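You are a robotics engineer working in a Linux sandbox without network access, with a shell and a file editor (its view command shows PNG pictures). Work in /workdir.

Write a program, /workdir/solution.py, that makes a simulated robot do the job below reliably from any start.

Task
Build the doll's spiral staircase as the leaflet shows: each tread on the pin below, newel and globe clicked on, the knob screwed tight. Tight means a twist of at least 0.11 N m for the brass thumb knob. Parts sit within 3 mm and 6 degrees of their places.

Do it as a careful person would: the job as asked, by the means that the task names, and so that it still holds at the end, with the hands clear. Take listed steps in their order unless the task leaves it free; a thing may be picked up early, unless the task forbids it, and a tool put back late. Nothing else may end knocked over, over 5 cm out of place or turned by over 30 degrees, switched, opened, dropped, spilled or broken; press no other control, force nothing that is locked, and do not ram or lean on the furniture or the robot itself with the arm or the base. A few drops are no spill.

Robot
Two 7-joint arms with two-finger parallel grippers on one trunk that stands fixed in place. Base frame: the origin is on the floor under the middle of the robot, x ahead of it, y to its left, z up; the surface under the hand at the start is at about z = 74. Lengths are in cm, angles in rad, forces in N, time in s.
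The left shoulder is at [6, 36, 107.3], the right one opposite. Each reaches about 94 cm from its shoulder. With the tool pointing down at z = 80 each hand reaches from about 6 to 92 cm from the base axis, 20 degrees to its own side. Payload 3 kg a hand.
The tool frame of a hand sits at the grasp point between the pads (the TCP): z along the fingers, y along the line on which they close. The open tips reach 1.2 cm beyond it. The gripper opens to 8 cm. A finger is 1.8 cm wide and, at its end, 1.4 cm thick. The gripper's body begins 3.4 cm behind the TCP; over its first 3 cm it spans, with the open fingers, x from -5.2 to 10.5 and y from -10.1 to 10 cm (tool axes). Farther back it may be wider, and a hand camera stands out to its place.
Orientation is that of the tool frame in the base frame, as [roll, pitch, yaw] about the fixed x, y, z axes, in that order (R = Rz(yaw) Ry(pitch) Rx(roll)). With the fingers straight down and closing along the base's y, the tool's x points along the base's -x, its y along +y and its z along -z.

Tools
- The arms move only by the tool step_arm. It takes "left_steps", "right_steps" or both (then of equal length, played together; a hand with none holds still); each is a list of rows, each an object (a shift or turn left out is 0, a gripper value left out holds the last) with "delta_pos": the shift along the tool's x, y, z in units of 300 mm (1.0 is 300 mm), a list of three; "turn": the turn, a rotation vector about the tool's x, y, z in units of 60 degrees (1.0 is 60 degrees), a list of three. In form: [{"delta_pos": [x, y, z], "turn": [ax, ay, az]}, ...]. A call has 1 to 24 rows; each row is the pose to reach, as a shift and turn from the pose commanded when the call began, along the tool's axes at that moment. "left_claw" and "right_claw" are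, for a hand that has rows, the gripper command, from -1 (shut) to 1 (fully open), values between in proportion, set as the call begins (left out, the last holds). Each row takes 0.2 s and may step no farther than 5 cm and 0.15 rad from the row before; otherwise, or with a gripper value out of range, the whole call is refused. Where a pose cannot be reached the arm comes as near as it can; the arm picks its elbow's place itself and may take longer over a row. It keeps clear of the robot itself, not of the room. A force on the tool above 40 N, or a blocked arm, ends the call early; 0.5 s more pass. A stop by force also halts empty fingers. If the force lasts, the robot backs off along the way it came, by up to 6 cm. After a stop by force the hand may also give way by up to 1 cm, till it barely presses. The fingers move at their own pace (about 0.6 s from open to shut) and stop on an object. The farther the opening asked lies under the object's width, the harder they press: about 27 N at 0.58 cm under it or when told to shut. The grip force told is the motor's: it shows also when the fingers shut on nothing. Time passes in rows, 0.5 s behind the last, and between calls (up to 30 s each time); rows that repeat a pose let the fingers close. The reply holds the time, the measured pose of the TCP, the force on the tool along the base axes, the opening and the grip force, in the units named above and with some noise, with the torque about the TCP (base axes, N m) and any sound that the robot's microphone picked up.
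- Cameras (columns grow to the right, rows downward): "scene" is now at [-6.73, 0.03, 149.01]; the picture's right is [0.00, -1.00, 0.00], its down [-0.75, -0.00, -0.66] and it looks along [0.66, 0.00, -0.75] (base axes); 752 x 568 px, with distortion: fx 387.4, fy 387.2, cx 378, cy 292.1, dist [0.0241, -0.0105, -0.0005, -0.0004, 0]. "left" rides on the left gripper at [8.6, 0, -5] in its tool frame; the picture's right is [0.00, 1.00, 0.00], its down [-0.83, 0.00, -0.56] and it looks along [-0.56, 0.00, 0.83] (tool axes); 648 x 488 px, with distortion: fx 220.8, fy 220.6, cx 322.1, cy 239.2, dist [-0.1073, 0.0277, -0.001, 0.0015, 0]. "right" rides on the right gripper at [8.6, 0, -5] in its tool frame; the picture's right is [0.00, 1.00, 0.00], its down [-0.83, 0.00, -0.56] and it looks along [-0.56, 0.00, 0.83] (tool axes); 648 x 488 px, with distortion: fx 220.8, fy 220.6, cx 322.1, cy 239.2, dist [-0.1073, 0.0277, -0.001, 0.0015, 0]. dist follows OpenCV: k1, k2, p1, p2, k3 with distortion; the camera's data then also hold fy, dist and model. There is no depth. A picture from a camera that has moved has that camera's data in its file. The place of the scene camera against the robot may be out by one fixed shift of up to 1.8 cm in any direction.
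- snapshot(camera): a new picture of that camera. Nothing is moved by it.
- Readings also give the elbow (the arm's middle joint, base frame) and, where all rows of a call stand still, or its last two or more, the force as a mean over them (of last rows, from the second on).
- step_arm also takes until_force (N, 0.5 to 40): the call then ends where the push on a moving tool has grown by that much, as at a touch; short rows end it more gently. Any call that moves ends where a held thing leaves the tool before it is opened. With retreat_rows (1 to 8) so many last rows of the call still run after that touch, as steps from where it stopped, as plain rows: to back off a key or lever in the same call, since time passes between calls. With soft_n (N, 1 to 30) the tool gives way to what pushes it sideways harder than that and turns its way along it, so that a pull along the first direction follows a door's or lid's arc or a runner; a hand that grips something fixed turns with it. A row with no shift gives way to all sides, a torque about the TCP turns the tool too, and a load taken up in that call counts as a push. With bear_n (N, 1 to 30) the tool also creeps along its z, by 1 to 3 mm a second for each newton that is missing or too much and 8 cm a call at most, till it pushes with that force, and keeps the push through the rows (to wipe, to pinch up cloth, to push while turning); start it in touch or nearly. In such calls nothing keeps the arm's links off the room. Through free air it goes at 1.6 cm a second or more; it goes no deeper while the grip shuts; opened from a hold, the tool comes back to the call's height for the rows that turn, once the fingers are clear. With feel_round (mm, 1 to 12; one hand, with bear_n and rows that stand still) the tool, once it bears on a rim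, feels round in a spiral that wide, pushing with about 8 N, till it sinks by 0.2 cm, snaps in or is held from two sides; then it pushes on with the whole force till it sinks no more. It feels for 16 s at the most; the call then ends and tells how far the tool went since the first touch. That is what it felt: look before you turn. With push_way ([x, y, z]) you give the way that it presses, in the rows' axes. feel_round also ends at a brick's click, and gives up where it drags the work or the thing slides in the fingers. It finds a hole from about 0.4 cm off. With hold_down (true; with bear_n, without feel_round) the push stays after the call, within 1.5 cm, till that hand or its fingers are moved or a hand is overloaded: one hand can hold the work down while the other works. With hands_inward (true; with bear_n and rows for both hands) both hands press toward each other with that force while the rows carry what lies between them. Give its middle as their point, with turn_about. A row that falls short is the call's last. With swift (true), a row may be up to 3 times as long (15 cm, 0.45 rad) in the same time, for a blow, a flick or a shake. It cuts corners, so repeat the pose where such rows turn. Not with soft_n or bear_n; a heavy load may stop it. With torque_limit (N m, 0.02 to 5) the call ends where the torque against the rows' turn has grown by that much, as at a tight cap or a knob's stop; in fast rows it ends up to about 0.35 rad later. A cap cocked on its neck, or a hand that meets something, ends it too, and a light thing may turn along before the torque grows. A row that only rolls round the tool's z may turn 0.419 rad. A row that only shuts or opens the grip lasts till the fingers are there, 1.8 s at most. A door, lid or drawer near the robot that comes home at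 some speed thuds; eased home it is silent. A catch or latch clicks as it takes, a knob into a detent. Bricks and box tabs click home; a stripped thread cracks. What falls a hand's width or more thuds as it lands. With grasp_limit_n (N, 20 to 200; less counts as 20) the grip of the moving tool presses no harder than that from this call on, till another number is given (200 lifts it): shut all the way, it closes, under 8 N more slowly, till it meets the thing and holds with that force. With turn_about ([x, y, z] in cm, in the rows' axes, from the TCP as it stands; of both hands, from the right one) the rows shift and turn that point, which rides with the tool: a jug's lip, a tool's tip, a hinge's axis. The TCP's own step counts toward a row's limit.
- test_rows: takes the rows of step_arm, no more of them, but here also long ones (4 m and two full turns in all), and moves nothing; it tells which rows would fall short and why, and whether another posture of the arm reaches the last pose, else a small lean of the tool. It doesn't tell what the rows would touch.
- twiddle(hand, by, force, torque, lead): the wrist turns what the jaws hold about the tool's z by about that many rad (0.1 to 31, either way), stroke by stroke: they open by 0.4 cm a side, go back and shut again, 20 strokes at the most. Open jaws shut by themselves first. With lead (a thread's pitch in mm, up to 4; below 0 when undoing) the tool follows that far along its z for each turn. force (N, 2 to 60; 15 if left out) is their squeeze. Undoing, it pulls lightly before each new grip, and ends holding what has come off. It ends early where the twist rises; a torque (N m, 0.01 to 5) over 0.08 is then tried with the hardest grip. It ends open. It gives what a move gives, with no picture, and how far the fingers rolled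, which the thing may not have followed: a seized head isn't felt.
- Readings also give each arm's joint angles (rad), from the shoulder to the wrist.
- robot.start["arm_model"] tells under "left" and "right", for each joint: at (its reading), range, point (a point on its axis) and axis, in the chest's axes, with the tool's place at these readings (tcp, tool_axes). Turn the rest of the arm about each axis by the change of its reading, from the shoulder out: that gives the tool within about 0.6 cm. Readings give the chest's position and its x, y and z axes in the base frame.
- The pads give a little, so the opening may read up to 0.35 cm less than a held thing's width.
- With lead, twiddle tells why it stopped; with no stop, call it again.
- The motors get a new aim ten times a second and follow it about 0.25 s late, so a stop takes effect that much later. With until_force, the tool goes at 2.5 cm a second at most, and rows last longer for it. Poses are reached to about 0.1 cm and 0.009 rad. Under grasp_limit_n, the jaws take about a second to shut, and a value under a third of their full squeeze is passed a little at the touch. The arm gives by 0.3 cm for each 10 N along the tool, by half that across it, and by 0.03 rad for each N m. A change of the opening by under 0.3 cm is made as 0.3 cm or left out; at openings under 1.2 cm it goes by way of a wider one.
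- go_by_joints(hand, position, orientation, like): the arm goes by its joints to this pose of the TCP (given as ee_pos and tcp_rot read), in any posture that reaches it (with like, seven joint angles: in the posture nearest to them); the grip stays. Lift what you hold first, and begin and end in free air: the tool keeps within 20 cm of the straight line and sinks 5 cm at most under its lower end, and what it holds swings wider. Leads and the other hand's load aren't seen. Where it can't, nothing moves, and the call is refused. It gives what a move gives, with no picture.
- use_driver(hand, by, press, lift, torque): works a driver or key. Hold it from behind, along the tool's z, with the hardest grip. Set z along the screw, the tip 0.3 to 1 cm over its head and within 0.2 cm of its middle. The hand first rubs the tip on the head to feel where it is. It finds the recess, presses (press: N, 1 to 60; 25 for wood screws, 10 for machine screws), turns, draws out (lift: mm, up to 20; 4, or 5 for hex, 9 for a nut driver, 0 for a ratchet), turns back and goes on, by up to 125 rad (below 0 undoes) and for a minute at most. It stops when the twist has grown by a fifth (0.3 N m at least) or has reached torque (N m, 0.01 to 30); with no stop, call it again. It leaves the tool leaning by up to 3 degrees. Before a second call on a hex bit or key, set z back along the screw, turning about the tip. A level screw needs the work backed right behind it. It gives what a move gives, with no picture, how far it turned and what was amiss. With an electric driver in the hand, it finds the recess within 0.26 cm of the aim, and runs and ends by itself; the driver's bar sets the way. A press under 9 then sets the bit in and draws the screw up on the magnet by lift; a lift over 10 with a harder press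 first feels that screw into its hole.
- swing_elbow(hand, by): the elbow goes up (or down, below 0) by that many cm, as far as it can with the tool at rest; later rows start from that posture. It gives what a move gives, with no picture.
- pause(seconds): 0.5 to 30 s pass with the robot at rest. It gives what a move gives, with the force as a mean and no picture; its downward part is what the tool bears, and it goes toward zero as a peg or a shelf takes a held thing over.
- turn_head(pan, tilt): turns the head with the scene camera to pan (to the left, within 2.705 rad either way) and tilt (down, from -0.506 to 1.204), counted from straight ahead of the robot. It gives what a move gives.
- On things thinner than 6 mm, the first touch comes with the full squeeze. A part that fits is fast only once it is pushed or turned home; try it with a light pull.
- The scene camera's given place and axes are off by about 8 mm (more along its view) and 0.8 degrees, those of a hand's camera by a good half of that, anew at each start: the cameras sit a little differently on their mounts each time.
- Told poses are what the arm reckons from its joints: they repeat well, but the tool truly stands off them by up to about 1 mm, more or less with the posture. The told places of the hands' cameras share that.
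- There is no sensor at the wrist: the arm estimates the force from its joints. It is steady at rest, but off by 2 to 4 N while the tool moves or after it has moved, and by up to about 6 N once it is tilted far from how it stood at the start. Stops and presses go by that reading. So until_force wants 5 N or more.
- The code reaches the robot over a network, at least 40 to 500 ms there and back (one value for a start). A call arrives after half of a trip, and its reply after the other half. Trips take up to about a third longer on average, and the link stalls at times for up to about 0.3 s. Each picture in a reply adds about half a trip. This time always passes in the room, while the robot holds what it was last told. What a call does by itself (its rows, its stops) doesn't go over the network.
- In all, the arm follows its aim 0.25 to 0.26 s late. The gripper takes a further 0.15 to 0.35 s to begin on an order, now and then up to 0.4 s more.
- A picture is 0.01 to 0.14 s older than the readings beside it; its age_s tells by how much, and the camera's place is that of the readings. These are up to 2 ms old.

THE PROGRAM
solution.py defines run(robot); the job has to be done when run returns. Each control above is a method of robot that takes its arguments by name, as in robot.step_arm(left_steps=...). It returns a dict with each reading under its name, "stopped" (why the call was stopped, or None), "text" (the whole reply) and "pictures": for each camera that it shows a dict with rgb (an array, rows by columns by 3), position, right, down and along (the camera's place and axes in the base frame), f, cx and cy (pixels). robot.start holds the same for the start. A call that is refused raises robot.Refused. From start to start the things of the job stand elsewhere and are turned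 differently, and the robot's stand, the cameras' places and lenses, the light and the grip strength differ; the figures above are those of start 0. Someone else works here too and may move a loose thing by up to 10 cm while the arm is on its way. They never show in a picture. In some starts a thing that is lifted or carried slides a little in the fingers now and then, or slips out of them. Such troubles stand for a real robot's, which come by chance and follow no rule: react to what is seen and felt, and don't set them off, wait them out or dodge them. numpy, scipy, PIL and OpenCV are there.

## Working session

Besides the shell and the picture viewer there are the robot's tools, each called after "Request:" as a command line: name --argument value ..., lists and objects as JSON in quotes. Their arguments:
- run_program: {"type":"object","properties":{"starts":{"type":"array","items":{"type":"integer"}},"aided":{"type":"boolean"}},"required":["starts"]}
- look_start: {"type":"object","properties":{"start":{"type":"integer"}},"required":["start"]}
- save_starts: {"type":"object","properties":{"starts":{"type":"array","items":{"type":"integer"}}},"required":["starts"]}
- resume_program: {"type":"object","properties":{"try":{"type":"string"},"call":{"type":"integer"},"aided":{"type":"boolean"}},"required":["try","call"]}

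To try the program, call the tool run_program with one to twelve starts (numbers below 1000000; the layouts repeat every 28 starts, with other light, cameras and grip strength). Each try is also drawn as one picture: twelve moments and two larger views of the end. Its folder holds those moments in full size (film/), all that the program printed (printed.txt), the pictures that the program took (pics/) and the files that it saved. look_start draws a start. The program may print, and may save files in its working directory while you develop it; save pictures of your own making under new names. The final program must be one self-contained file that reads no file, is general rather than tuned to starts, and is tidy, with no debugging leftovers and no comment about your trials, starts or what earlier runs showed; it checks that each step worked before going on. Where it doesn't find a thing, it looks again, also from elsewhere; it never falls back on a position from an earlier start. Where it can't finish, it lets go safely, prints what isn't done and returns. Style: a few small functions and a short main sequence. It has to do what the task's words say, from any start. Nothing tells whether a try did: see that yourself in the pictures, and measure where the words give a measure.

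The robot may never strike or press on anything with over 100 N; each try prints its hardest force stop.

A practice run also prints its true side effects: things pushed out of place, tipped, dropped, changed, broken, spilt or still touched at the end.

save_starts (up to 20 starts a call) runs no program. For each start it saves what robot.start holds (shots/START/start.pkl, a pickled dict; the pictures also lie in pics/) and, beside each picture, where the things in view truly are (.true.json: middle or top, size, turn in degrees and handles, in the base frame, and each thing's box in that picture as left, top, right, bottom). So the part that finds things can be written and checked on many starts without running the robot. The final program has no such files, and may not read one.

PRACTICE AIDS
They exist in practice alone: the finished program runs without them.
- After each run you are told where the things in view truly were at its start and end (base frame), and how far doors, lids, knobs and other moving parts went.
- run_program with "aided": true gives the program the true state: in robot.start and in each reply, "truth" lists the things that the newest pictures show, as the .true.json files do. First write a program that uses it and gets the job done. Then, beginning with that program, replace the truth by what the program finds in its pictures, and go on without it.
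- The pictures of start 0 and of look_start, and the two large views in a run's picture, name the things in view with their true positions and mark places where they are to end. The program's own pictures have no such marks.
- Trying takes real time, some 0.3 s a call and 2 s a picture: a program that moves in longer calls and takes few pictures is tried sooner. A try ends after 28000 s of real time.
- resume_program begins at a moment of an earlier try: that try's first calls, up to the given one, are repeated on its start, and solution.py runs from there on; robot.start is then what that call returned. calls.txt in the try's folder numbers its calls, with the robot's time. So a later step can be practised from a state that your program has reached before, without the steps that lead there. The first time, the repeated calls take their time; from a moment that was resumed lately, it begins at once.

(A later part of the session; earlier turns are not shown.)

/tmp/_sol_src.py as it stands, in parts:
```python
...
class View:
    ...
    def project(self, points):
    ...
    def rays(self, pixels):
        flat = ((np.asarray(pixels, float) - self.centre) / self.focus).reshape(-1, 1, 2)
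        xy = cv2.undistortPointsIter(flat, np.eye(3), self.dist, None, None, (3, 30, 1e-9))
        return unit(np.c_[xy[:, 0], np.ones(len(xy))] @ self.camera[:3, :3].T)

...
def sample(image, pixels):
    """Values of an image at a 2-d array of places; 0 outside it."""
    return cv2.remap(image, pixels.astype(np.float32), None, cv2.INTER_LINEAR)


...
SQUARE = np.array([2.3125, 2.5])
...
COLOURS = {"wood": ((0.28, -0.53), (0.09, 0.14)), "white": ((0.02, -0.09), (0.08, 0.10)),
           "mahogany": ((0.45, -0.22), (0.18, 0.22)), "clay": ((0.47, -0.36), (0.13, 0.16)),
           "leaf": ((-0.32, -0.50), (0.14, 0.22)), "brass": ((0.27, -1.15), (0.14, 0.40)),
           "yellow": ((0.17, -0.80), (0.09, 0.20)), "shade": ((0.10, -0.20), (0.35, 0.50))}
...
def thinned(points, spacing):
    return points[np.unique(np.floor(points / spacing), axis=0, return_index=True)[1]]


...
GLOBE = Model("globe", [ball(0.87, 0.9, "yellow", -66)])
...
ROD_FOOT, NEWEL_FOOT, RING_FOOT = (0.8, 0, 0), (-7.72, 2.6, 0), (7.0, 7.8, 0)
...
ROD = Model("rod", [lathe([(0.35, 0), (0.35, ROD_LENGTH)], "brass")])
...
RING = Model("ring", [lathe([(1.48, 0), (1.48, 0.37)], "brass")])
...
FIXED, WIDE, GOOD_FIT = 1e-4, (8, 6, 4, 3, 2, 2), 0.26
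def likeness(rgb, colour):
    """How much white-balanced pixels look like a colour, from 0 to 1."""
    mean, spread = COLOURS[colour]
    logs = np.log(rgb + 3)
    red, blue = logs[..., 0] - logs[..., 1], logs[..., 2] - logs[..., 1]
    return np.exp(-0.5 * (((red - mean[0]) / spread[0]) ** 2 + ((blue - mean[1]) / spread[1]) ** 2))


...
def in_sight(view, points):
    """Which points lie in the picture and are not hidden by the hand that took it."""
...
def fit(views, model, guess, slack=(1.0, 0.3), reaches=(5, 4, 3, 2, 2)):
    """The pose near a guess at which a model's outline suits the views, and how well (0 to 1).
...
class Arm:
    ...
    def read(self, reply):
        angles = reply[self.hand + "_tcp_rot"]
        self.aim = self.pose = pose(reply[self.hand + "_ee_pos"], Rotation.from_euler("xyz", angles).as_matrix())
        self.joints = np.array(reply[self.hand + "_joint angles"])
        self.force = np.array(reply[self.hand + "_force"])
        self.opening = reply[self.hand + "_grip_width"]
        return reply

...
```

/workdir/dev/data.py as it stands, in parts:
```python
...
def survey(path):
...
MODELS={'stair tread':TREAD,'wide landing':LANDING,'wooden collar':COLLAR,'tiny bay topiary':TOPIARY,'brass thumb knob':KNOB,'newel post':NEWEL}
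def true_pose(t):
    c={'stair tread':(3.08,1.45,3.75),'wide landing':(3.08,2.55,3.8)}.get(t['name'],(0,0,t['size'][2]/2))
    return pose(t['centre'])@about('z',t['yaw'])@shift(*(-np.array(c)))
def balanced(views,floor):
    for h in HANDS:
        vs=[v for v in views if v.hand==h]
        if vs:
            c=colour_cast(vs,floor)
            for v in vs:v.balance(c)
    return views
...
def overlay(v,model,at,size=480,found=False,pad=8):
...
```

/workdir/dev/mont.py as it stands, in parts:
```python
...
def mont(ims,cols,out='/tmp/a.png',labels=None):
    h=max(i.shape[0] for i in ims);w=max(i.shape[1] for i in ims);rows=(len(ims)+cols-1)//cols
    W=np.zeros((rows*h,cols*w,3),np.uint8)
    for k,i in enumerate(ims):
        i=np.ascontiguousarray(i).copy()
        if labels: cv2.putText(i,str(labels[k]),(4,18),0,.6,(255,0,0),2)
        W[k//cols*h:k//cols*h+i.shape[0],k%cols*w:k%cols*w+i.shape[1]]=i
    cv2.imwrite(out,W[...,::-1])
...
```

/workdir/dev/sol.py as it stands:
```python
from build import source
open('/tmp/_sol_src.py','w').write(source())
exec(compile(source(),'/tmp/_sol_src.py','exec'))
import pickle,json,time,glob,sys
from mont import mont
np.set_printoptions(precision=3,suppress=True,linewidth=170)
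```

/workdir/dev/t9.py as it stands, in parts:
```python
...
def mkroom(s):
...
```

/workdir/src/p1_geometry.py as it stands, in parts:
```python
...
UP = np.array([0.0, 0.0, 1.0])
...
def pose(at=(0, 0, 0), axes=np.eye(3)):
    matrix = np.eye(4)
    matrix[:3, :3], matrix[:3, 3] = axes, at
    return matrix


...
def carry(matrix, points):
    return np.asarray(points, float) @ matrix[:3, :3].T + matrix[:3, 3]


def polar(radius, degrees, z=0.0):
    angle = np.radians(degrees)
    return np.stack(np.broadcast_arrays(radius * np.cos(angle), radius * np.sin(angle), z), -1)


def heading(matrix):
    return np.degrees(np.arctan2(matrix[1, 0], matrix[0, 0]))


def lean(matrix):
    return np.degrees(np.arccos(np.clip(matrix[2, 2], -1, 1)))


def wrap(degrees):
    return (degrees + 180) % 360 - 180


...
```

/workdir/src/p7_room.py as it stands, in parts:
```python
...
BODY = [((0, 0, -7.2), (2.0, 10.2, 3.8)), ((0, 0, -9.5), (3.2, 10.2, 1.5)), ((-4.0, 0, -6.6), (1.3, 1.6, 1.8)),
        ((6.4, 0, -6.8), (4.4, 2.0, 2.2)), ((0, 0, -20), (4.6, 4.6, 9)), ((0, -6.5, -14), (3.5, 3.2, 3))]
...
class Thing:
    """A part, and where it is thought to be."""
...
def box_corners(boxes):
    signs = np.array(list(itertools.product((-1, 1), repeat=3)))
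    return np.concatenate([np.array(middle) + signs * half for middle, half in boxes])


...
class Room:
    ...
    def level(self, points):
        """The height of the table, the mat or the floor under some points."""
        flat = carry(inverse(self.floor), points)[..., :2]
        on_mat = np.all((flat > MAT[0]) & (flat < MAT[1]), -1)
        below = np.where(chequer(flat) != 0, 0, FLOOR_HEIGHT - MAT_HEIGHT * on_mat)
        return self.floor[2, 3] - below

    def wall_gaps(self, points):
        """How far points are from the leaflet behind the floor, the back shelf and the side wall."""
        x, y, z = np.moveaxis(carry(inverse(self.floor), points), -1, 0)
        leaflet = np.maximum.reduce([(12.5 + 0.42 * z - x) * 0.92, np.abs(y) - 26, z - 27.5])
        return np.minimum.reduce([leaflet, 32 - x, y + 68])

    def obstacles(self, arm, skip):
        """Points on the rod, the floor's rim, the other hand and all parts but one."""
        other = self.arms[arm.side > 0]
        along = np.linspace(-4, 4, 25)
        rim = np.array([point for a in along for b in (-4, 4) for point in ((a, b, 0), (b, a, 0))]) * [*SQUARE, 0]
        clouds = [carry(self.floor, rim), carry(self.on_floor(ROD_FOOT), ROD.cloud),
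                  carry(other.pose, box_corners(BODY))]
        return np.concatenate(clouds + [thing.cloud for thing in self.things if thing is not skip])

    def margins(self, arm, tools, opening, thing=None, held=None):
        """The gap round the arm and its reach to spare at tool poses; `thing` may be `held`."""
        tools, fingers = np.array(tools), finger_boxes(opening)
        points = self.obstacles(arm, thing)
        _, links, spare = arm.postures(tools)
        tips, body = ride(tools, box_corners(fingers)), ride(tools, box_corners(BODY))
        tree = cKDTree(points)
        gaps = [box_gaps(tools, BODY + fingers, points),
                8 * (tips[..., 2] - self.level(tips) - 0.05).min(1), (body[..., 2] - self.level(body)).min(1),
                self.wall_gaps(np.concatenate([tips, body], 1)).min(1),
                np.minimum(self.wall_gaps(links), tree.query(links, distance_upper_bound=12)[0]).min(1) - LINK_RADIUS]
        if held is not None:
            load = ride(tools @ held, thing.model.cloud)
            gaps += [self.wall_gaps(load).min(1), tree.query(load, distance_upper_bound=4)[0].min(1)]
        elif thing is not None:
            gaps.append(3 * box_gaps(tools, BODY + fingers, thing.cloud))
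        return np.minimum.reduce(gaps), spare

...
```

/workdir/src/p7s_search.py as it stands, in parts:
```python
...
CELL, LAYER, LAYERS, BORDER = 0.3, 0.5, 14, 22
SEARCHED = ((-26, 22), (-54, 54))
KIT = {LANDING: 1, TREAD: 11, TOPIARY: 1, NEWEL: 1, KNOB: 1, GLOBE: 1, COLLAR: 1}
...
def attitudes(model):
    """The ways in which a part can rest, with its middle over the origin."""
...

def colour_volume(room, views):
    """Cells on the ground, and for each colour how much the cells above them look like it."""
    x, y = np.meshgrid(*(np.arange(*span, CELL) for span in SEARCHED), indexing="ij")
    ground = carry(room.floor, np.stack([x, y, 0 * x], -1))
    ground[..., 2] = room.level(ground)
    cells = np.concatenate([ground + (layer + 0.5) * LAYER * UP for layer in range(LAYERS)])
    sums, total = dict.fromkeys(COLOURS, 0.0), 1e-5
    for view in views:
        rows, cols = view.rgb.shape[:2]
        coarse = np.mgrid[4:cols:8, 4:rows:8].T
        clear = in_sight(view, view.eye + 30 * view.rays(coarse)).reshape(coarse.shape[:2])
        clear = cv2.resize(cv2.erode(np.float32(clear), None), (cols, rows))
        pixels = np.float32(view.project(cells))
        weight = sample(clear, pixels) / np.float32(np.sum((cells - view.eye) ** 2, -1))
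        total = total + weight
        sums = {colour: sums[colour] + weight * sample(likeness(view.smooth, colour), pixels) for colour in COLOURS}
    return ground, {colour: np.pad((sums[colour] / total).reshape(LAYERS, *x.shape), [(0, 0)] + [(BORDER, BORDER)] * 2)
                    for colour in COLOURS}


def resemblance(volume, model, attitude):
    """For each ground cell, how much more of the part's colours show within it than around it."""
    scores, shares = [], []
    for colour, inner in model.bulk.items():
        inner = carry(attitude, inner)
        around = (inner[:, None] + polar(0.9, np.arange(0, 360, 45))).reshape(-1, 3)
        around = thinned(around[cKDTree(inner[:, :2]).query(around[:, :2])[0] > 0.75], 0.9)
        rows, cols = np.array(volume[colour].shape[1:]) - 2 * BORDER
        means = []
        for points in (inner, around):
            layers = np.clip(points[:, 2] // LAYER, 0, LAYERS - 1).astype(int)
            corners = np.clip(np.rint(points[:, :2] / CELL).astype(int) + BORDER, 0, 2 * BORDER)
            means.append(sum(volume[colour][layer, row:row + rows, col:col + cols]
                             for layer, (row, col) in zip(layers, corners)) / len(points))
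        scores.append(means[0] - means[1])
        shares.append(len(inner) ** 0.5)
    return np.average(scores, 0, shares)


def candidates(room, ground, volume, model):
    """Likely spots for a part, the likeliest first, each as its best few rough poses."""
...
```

```bash
cd /workdir && python - <<'E'
s=open('src/p7s_search.py').read()
a=s.index("def colour_volume(")
s=s[:a]+'''def colour_volume(room, views):
    """Layers of cells over the ground, and for each colour how much each cell looks like it."""
    x, y = np.meshgrid(*(np.arange(*span, CELL) for span in SEARCHED), indexing="ij")
    ground = carry(room.floor, np.stack([x, y, 0 * x], -1))
    ground[..., 2] = room.level(ground)
    cells = np.concatenate([ground + (layer + 0.5) * LAYER * UP for layer in range(LAYERS)])
    sums, total = dict.fromkeys(COLOURS, 0.0), 1e-5
    for view in views:
        rows, cols = view.rgb.shape[:2]
        coarse = np.mgrid[4:cols:8, 4:rows:8].T
        clear = in_sight(view, view.eye + 30 * view.rays(coarse)).reshape(coarse.shape[:2])
        clear = cv2.resize(cv2.erode(np.float32(clear), None), (cols, rows))
        pixels = view.project(cells)
        weight = sample(clear, pixels) / np.float32(np.sum((cells - view.eye) ** 2, -1))
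        total = total + weight
        sums = {colour: sums[colour] + weight * sample(likeness(view.smooth, colour), pixels) for colour in COLOURS}
    shape = (LAYERS, *x.shape)
    return cells.reshape(*shape, 3), {colour: (sums[colour] / total).reshape(shape) for colour in COLOURS}


def resemblance(volume, model, attitude):
    """For each ground cell, how much more of the part's colours show within it than around it."""
    scores, shares = [], []
    for colour, inner in model.bulk.items():
        inner = carry(attitude, inner)
        around = (inner[:, None] + polar(0.9, np.arange(0, 360, 45))).reshape(-1, 3)
        around = thinned(around[cKDTree(inner[:, :2]).query(around[:, :2])[0] > 0.75], 0.9)
        rows, cols = np.array(volume[colour].shape[1:]) - 2 * BORDER
        means = []
        for points in (inner, around):
            layers = np.clip(points[:, 2] // LAYER, 0, LAYERS - 1).astype(int)
            corners = np.clip(np.rint(points[:, :2] / CELL).astype(int) + BORDER, 0, 2 * BORDER)
            means.append(sum(volume[colour][layer, row:row + rows, col:col + cols]
                             for layer, (row, col) in zip(layers, corners)) / len(points))
        scores.append(means[0] - means[1])
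        shares.append(len(inner))
    return np.average(scores, 0, shares)


def candidates(room, ground, volume, model, rests):
    """Likely spots for a part, the likeliest first, each with its score and some rough poses."""
    scores = np.float32([resemblance(volume, model, rest) for rest in rests])
    best = scores.max(0) * (room.wall_gaps(ground) > 0)
    leans = np.round([lean(rest) for rest in rests])
    while best.max() > 0.1:
        near = np.linalg.norm(ground - ground[np.unravel_index(best.argmax(), best.shape)], axis=2) < 2.6
        local = scores[:, near]
        ranked = np.argsort(-local.max(1))
        chosen = [k for angle in set(leans[ranked[:len(rests) if model.round else 12]]) for k in ranked[leans[ranked] == angle][:4]]
        yield best.max(), [pose(ground[near][local[k].argmax()], room.floor[:3, :3]) @ rests[k] for k in chosen]
        best[near] = 0


def best_fit(views, model, guesses):
    """The best outline fit from several rough poses, in the nearest views."""
    middle = carry(guesses[0], model.middle[None])
    views = sorted((view for view in views if in_sight(view, middle)[0]), key=lambda view: np.linalg.norm(view.eye - middle))
    rough = max((fit(views[:4], model, guess, (0.8, 0.3), (6, 4, 3, 2)) for guess in guesses), key=lambda found: found[1])
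    return fit(views[:8], model, rough[0], (0.8, 0.3), (3, 2, 2))


def find_parts(room, views):
    """Adds to the room's things the parts of the kit that it lacks, as far as the views show them."""
    cells, colours = colour_volume(room, views)
    for fallen in (False, True):
        known = np.concatenate([room.fixtures()] + [thing.cloud for thing in room.things])
        free = cKDTree(known).query(cells, distance_upper_bound=1.2)[0] > 1.2
        volume = {colour: np.pad(values * free, [(0, 0)] + [(BORDER, BORDER)] * 2, "edge") for colour, values in colours.items()}
        offers = []
        for model in KIT:
            rests = [rest for rest in attitudes(model) if fallen or model.round or lean(rest) < 1]
            spots = candidates(room, cells[0] - LAYER / 2 * UP, volume, model, rests)
            for score, guesses in itertools.islice(spots, room.lacks(model) and room.lacks(model) + 3):
                at, quality = best_fit(views, model, guesses)
                offers += [(quality + score / 2, Thing(model, at))] * (quality > GOOD_FIT)
        for _, thing in sorted(offers, key=lambda offer: -offer[0]):
            shared = [np.mean(cKDTree(other.cloud).query(thing.cloud)[0] < 0.6) for other in room.things]
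            if room.lacks(thing.model) and max(shared, default=0) < 0.2:
                room.things.append(thing)


'''
s=s.replace("* (quality > GOOD_FIT)","* int(quality > GOOD_FIT)")
open('src/p7s_search.py','w').write(s)
s=open('src/p7_room.py').read()
a=s.index("    def obstacles(");b=s.index("    def margins(")
s=s[:a]+'''    def lacks(self, model):
        return KIT[model] - sum(thing.model is model for thing in self.things)

    def fixtures(self):
        """Points on the rod, the ring and the floor's rim."""
        along = np.linspace(-4, 4, 25)
        rim = np.array([point for a in along for b in (-4, 4) for point in ((a, b, 0), (b, a, 0))]) * [*SQUARE, 0]
        return carry(self.floor, np.concatenate([rim, ROD.cloud + ROD_FOOT, RING.cloud + RING_FOOT]))

    def obstacles(self, arm, skip):
        """Points on the base, the other hand and all parts but one."""
        clouds = [self.fixtures(), carry(self.arms[arm.side > 0].pose, box_corners(BODY))]
        return np.concatenate(clouds + [thing.cloud for thing in self.things if thing is not skip])

'''+s[b:]
open('src/p7_room.py','w').write(s)
E
cat > /tmp/s2.py <<'E'
import sys;sys.path.insert(0,'/workdir/dev')
from t9 import *
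import data
ims=[];L=[]
for s in map(int,sys.argv[1:]):
    views,floor,T,_=survey(f'/workdir/runs/008_start{s}');balanced(views,floor)
    room=mkroom(0);room.floor=floor;room.things=[];t=time.time()
    find_parts(room,views);print(s,'time',round(time.time()-t),'lacks',[m.name for m in KIT if room.lacks(m)])
    o=[]
    for th in room.things:
        tt=[t for t in T if MODELS.get(t['name']) is th.model]
        vs=sorted([v for v in views if in_sight(v,th.middle[None])[0]],key=lambda v:np.linalg.norm(v.eye-th.middle));q=fit(vs[:8],th.model,th.pose,(.3,.1),(2,))[1]
        if tt:
            tr=min(tt,key=lambda t:np.linalg.norm(t['centre']-th.middle));d=np.linalg.norm(tr['centre']-th.middle)
            o.append(f"{th.model.name[:3]} q{q:.2f} d{d:.1f} l{lean(th.pose):.0f}/{tr['tilt']:.0f}"+('' if th.model.round else f" h{wrap(heading(th.pose)-tr['yaw']):.0f}"))
        else: o.append(f'{th.model.name} q{q:.2f} l{lean(th.pose):.0f} {th.pose[:3,3]}')
        if lean(th.pose)>12 or th.model is GLOBE: ims+=[overlay(v,th.model,th.pose,240) for v in vs[:2]];L+=[f'{s} {th.model.name} {lean(th.pose):.0f}']*2
    print('   ',' | '.join(o))
mont(ims,8,labels=L)
E
python /tmp/s2.py 3 5 10 14 17 21
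```

```text
3 time 20 lacks ['landing']
    new q0.73 d0.1 l0/0 | top q0.62 d0.2 l0/0 | tre q0.60 d0.2 l0/0 h-0 | tre q0.58 d0.1 l0/0 h-0 | tre q0.60 d0.1 l0/0 h0 | col q0.57 d0.1 l1/0 | kno q0.50 d0.1 l2/0 | tre q0.57 d0.1 l0/0 h-0 | tre q0.54 d0.0 l0/0 h-0 | tre q0.60 d0.1 l0/0 h-0 | tre q0.52 d0.1 l0/0 h1 | tre q0.48 d0.1 l1/0 h-0 | tre q0.49 d0.1 l1/0 h0 | globe q0.39 l1 [43.643  6.841 74.956] | tre q0.44 d0.1 l1/0 h-0 | tre q0.41 d0.2 l1/0 h1
5 time 19 lacks ['tread']
    new q0.55 d0.2 l0/0 | kno q0.54 d0.1 l9/0 | tre q0.47 d0.1 l0/0 h-0 | tre q0.45 d0.1 l0/0 h-0 | tre q0.45 d0.2 l0/0 h-0 | tre q0.46 d0.2 l1/0 h-0 | tre q0.46 d0.1 l0/0 h1 | top q0.49 d0.1 l91/90 | tre q0.42 d0.1 l1/0 h1 | tre q0.42 d0.2 l0/0 h0 | globe q0.45 l7 [ 58.088 -17.394  75.092] | col q0.47 d0.1 l1/0 | tre q0.40 d0.2 l0/0 h-0 | tre q0.38 d0.2 l16/17 h-2 | lan q0.32 d0.1 l1/0 h-0
10 time 16 lacks []
    new q0.64 d0.2 l0/0 | kno q0.52 d0.3 l40/34 | tre q0.51 d0.1 l0/0 h0 | tre q0.48 d0.2 l0/0 h0 | tre q0.47 d0.2 l0/0 h0 | col q0.53 d0.2 l93/90 | tre q0.48 d0.2 l0/0 h-0 | tre q0.43 d0.1 l0/0 h-0 | top q0.47 d0.2 l1/0 | globe q0.46 l1 [47.939  9.547 75.124] | tre q0.43 d0.0 l0/0 h-0 | tre q0.42 d0.1 l1/0 h0 | tre q0.40 d0.3 l0/0 h3 | tre q0.46 d0.1 l0/0 h0 | tre q0.40 d0.2 l19/19 h-1 | tre q0.30 d0.5 l1/0 h7 | lan q0.30 d0.1 l0/0 h-0
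14 time 17 lacks []
    new q0.59 d0.1 l0/0 | tre q0.49 d0.1 l0/0 h0 | tre q0.45 d0.1 l0/0 h0 | tre q0.46 d0.1 l0/0 h-0 | tre q0.44 d0.1 l1/0 h1 | tre q0.46 d0.1 l1/0 h0 | top q0.47 d0.3 l1/0 | kno q0.43 d0.2 l49/40 | tre q0.41 d0.1 l1/0 h0 | globe q0.51 l1 [ 68.975 -39.301  75.075] | tre q0.37 d0.1 l1/0 h0 | tre q0.40 d0.2 l1/0 h0 | col q0.45 d0.1 l2/0 | tre q0.37 d0.3 l1/0 h-0 | lan q0.35 d0.1 l1/0 h-0 | tre q0.34 d0.2 l19/17 h-0 | tre q0.35 d0.2 l17/14 h1
17 time 20 lacks ['tread']
    new q0.63 d0.2 l0/0 | tre q0.55 d0.1 l0/0 h-0 | tre q0.52 d0.1 l0/0 h-0 | col q0.58 d0.2 l86/90 | tre q0.50 d0.1 l0/0 h-0 | tre q0.48 d0.2 l1/0 h-1 | top q0.53 d0.3 l0/0 | tre q0.49 d0.2 l1/0 h1 | tre q0.46 d0.1 l0/0 h1 | tre q0.43 d0.1 l1/0 h1 | tre q0.46 d0.1 l0/0 h0 | tre q0.46 d0.1 l0/0 h1 | kno q0.44 d0.0 l4/0 | globe q0.41 l2 [62.021 -9.817 75.074] | tre q0.41 d0.1 l1/0 h0 | lan q0.39 d0.1 l9/9 h0
21 time 18 lacks []
    new q0.49 d0.1 l0/0 | tre q0.48 d0.2 l0/0 h0 | tre q0.43 d0.1 l0/0 h-0 | tre q0.42 d0.1 l0/0 h-0 | col q0.45 d0.1 l1/0 | lan q0.40 d0.1 l1/0 h-1 | top q0.43 d0.2 l1/0 | kno q0.38 d0.2 l50/34 | globe q0.44 l4 [ 64.913 -41.354  75.095] | tre q0.36 d0.1 l1/0 h0 | tre q0.40 d0.0 l17/18 h-1 | tre q0.34 d0.1 l1/0 h0 | tre q0.34 d0.1 l1/0 h1 | tre q0.31 d0.1 l1/0 h-0 | tre q0.30 d0.1 l1/0 h0 | tre q0.41 d0.2 l0/0 h0 | tre q0.31 d0.1 l23/24 h-0
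```

View /tmp/a.png

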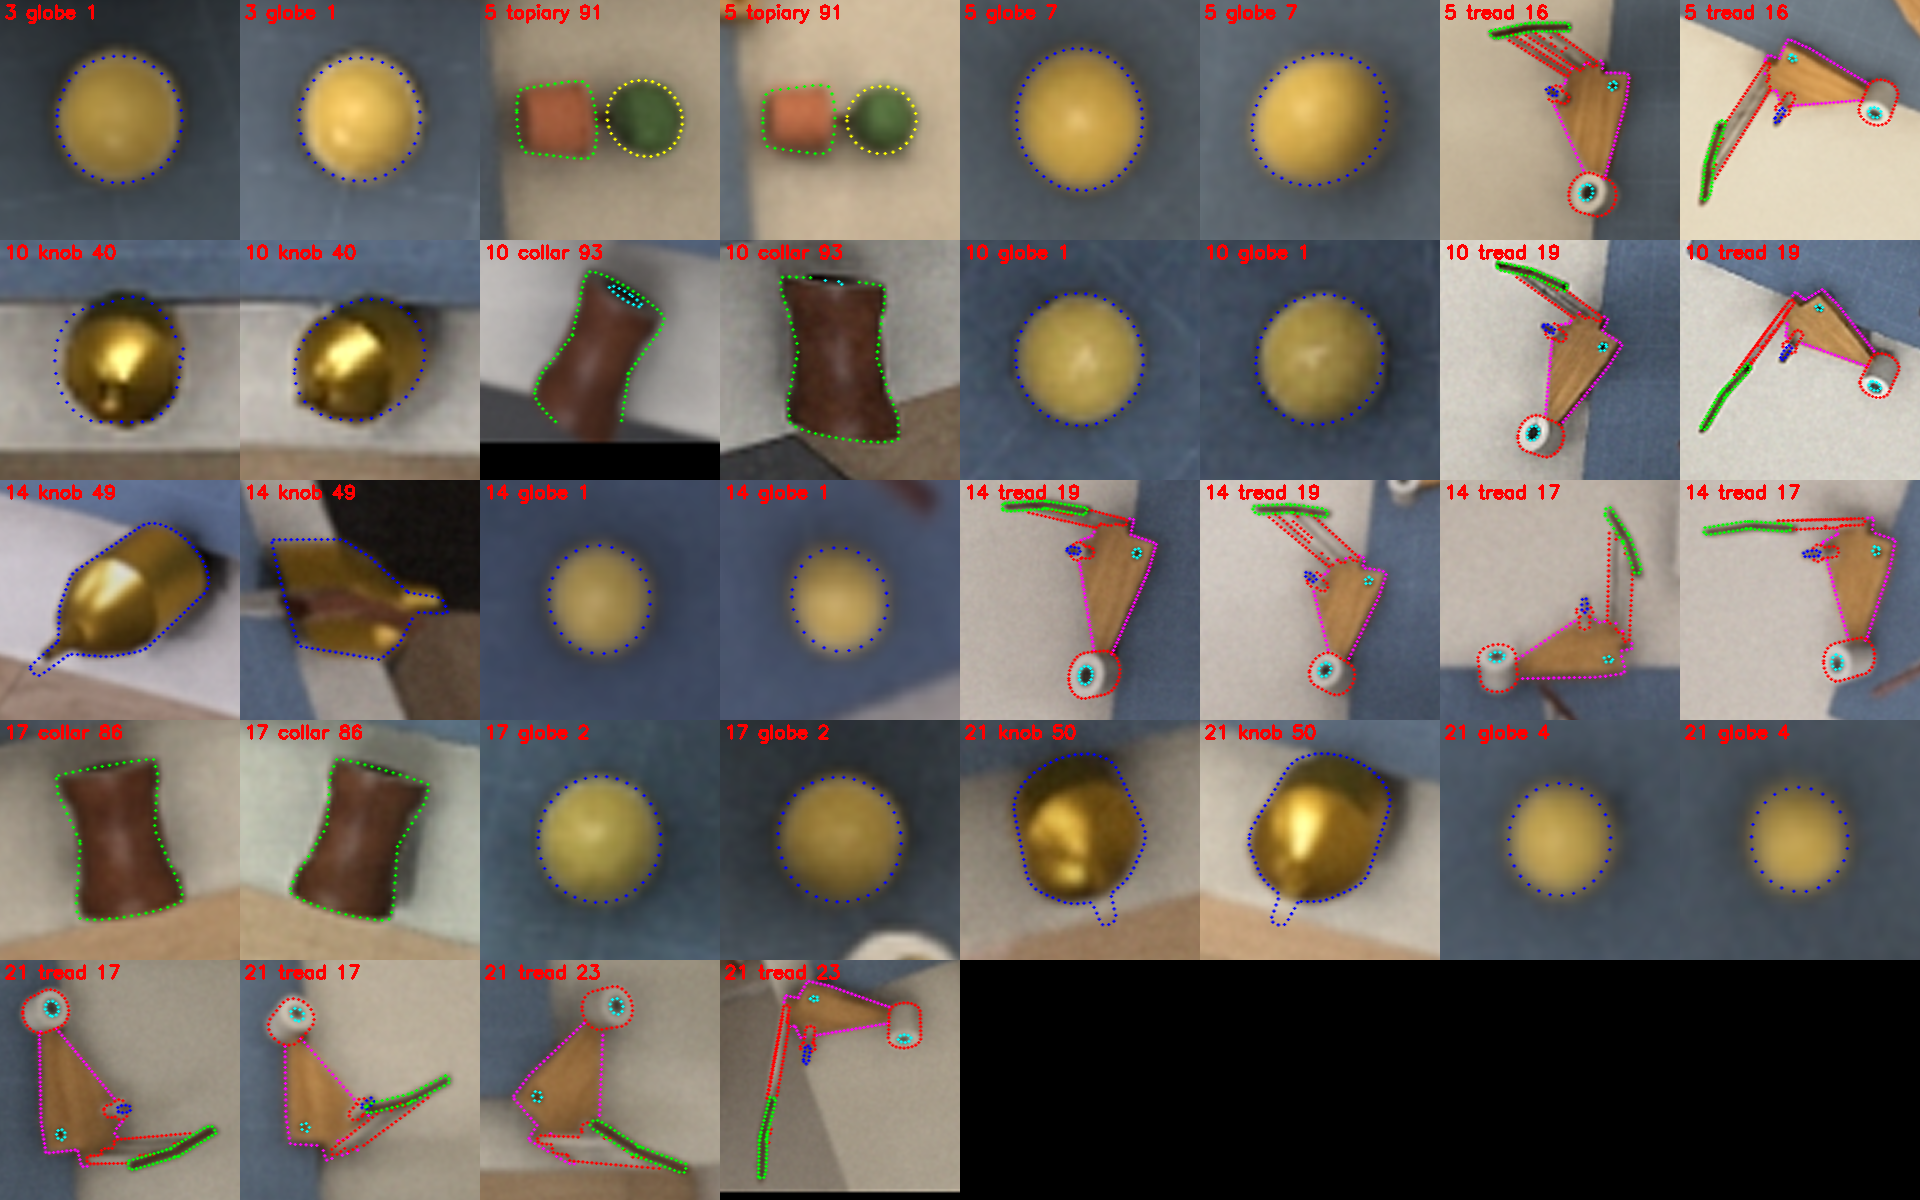

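```bash
cd /workdir && cat > /tmp/s3.py <<'E'
import sys;sys.path.insert(0,'/workdir/dev')
from t9 import *
import data
ims=[];L=[]
for s in map(int,sys.argv[1:]):
    views,floor,T,_=survey(f'/workdir/runs/008_start{s}');balanced(views,floor)
    room=mkroom(0);room.floor=floor;room.things=[];t=time.time()
    find_parts(room,views)
    for t in T:
        if t['name'] in MODELS and min(np.linalg.norm(t['centre']-th.middle) for th in room.things if th.model is MODELS[t['name']] or not any(x.model is MODELS[t['name']] for x in room.things))>1:
            m=MODELS[t['name']];at,q=best_fit(views,m,[true_pose(t)]);print(s,t['name'],t['centre']-floor[:3,3],t['tilt'],q,lean(at))
            mid=carry(at,m.middle[None]);vs=sorted([v for v in views if in_sight(v,mid)[0]],key=lambda v:np.linalg.norm(v.eye-mid))
            ims+=[overlay(v,m,at,240) for v in vs[:8]];L+=[f'{fit([v],m,at,(.01,.001),(2,))[1]:.2f} {np.linalg.norm(v.eye-mid):.0f}' for v in vs[:8]]
mont(ims,8,labels=L)
E
python /tmp/s3.py 3 5 17
```

```text
3 wide landing [ 10.192 -33.737   2.337] 0 0.3355025717028283 0.6059426406785386
5 stair tread [-22.638  19.214   2.117] 18 0.12161102971205705 1.3403097336323928
5 stair tread [ 9.162 30.114  2.317] 0 0.32730255695880617 0.552490933898115
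17 stair tread [-20.779  31.927   2.308] 0 0.35248106957068925 0.4648499015707477
```

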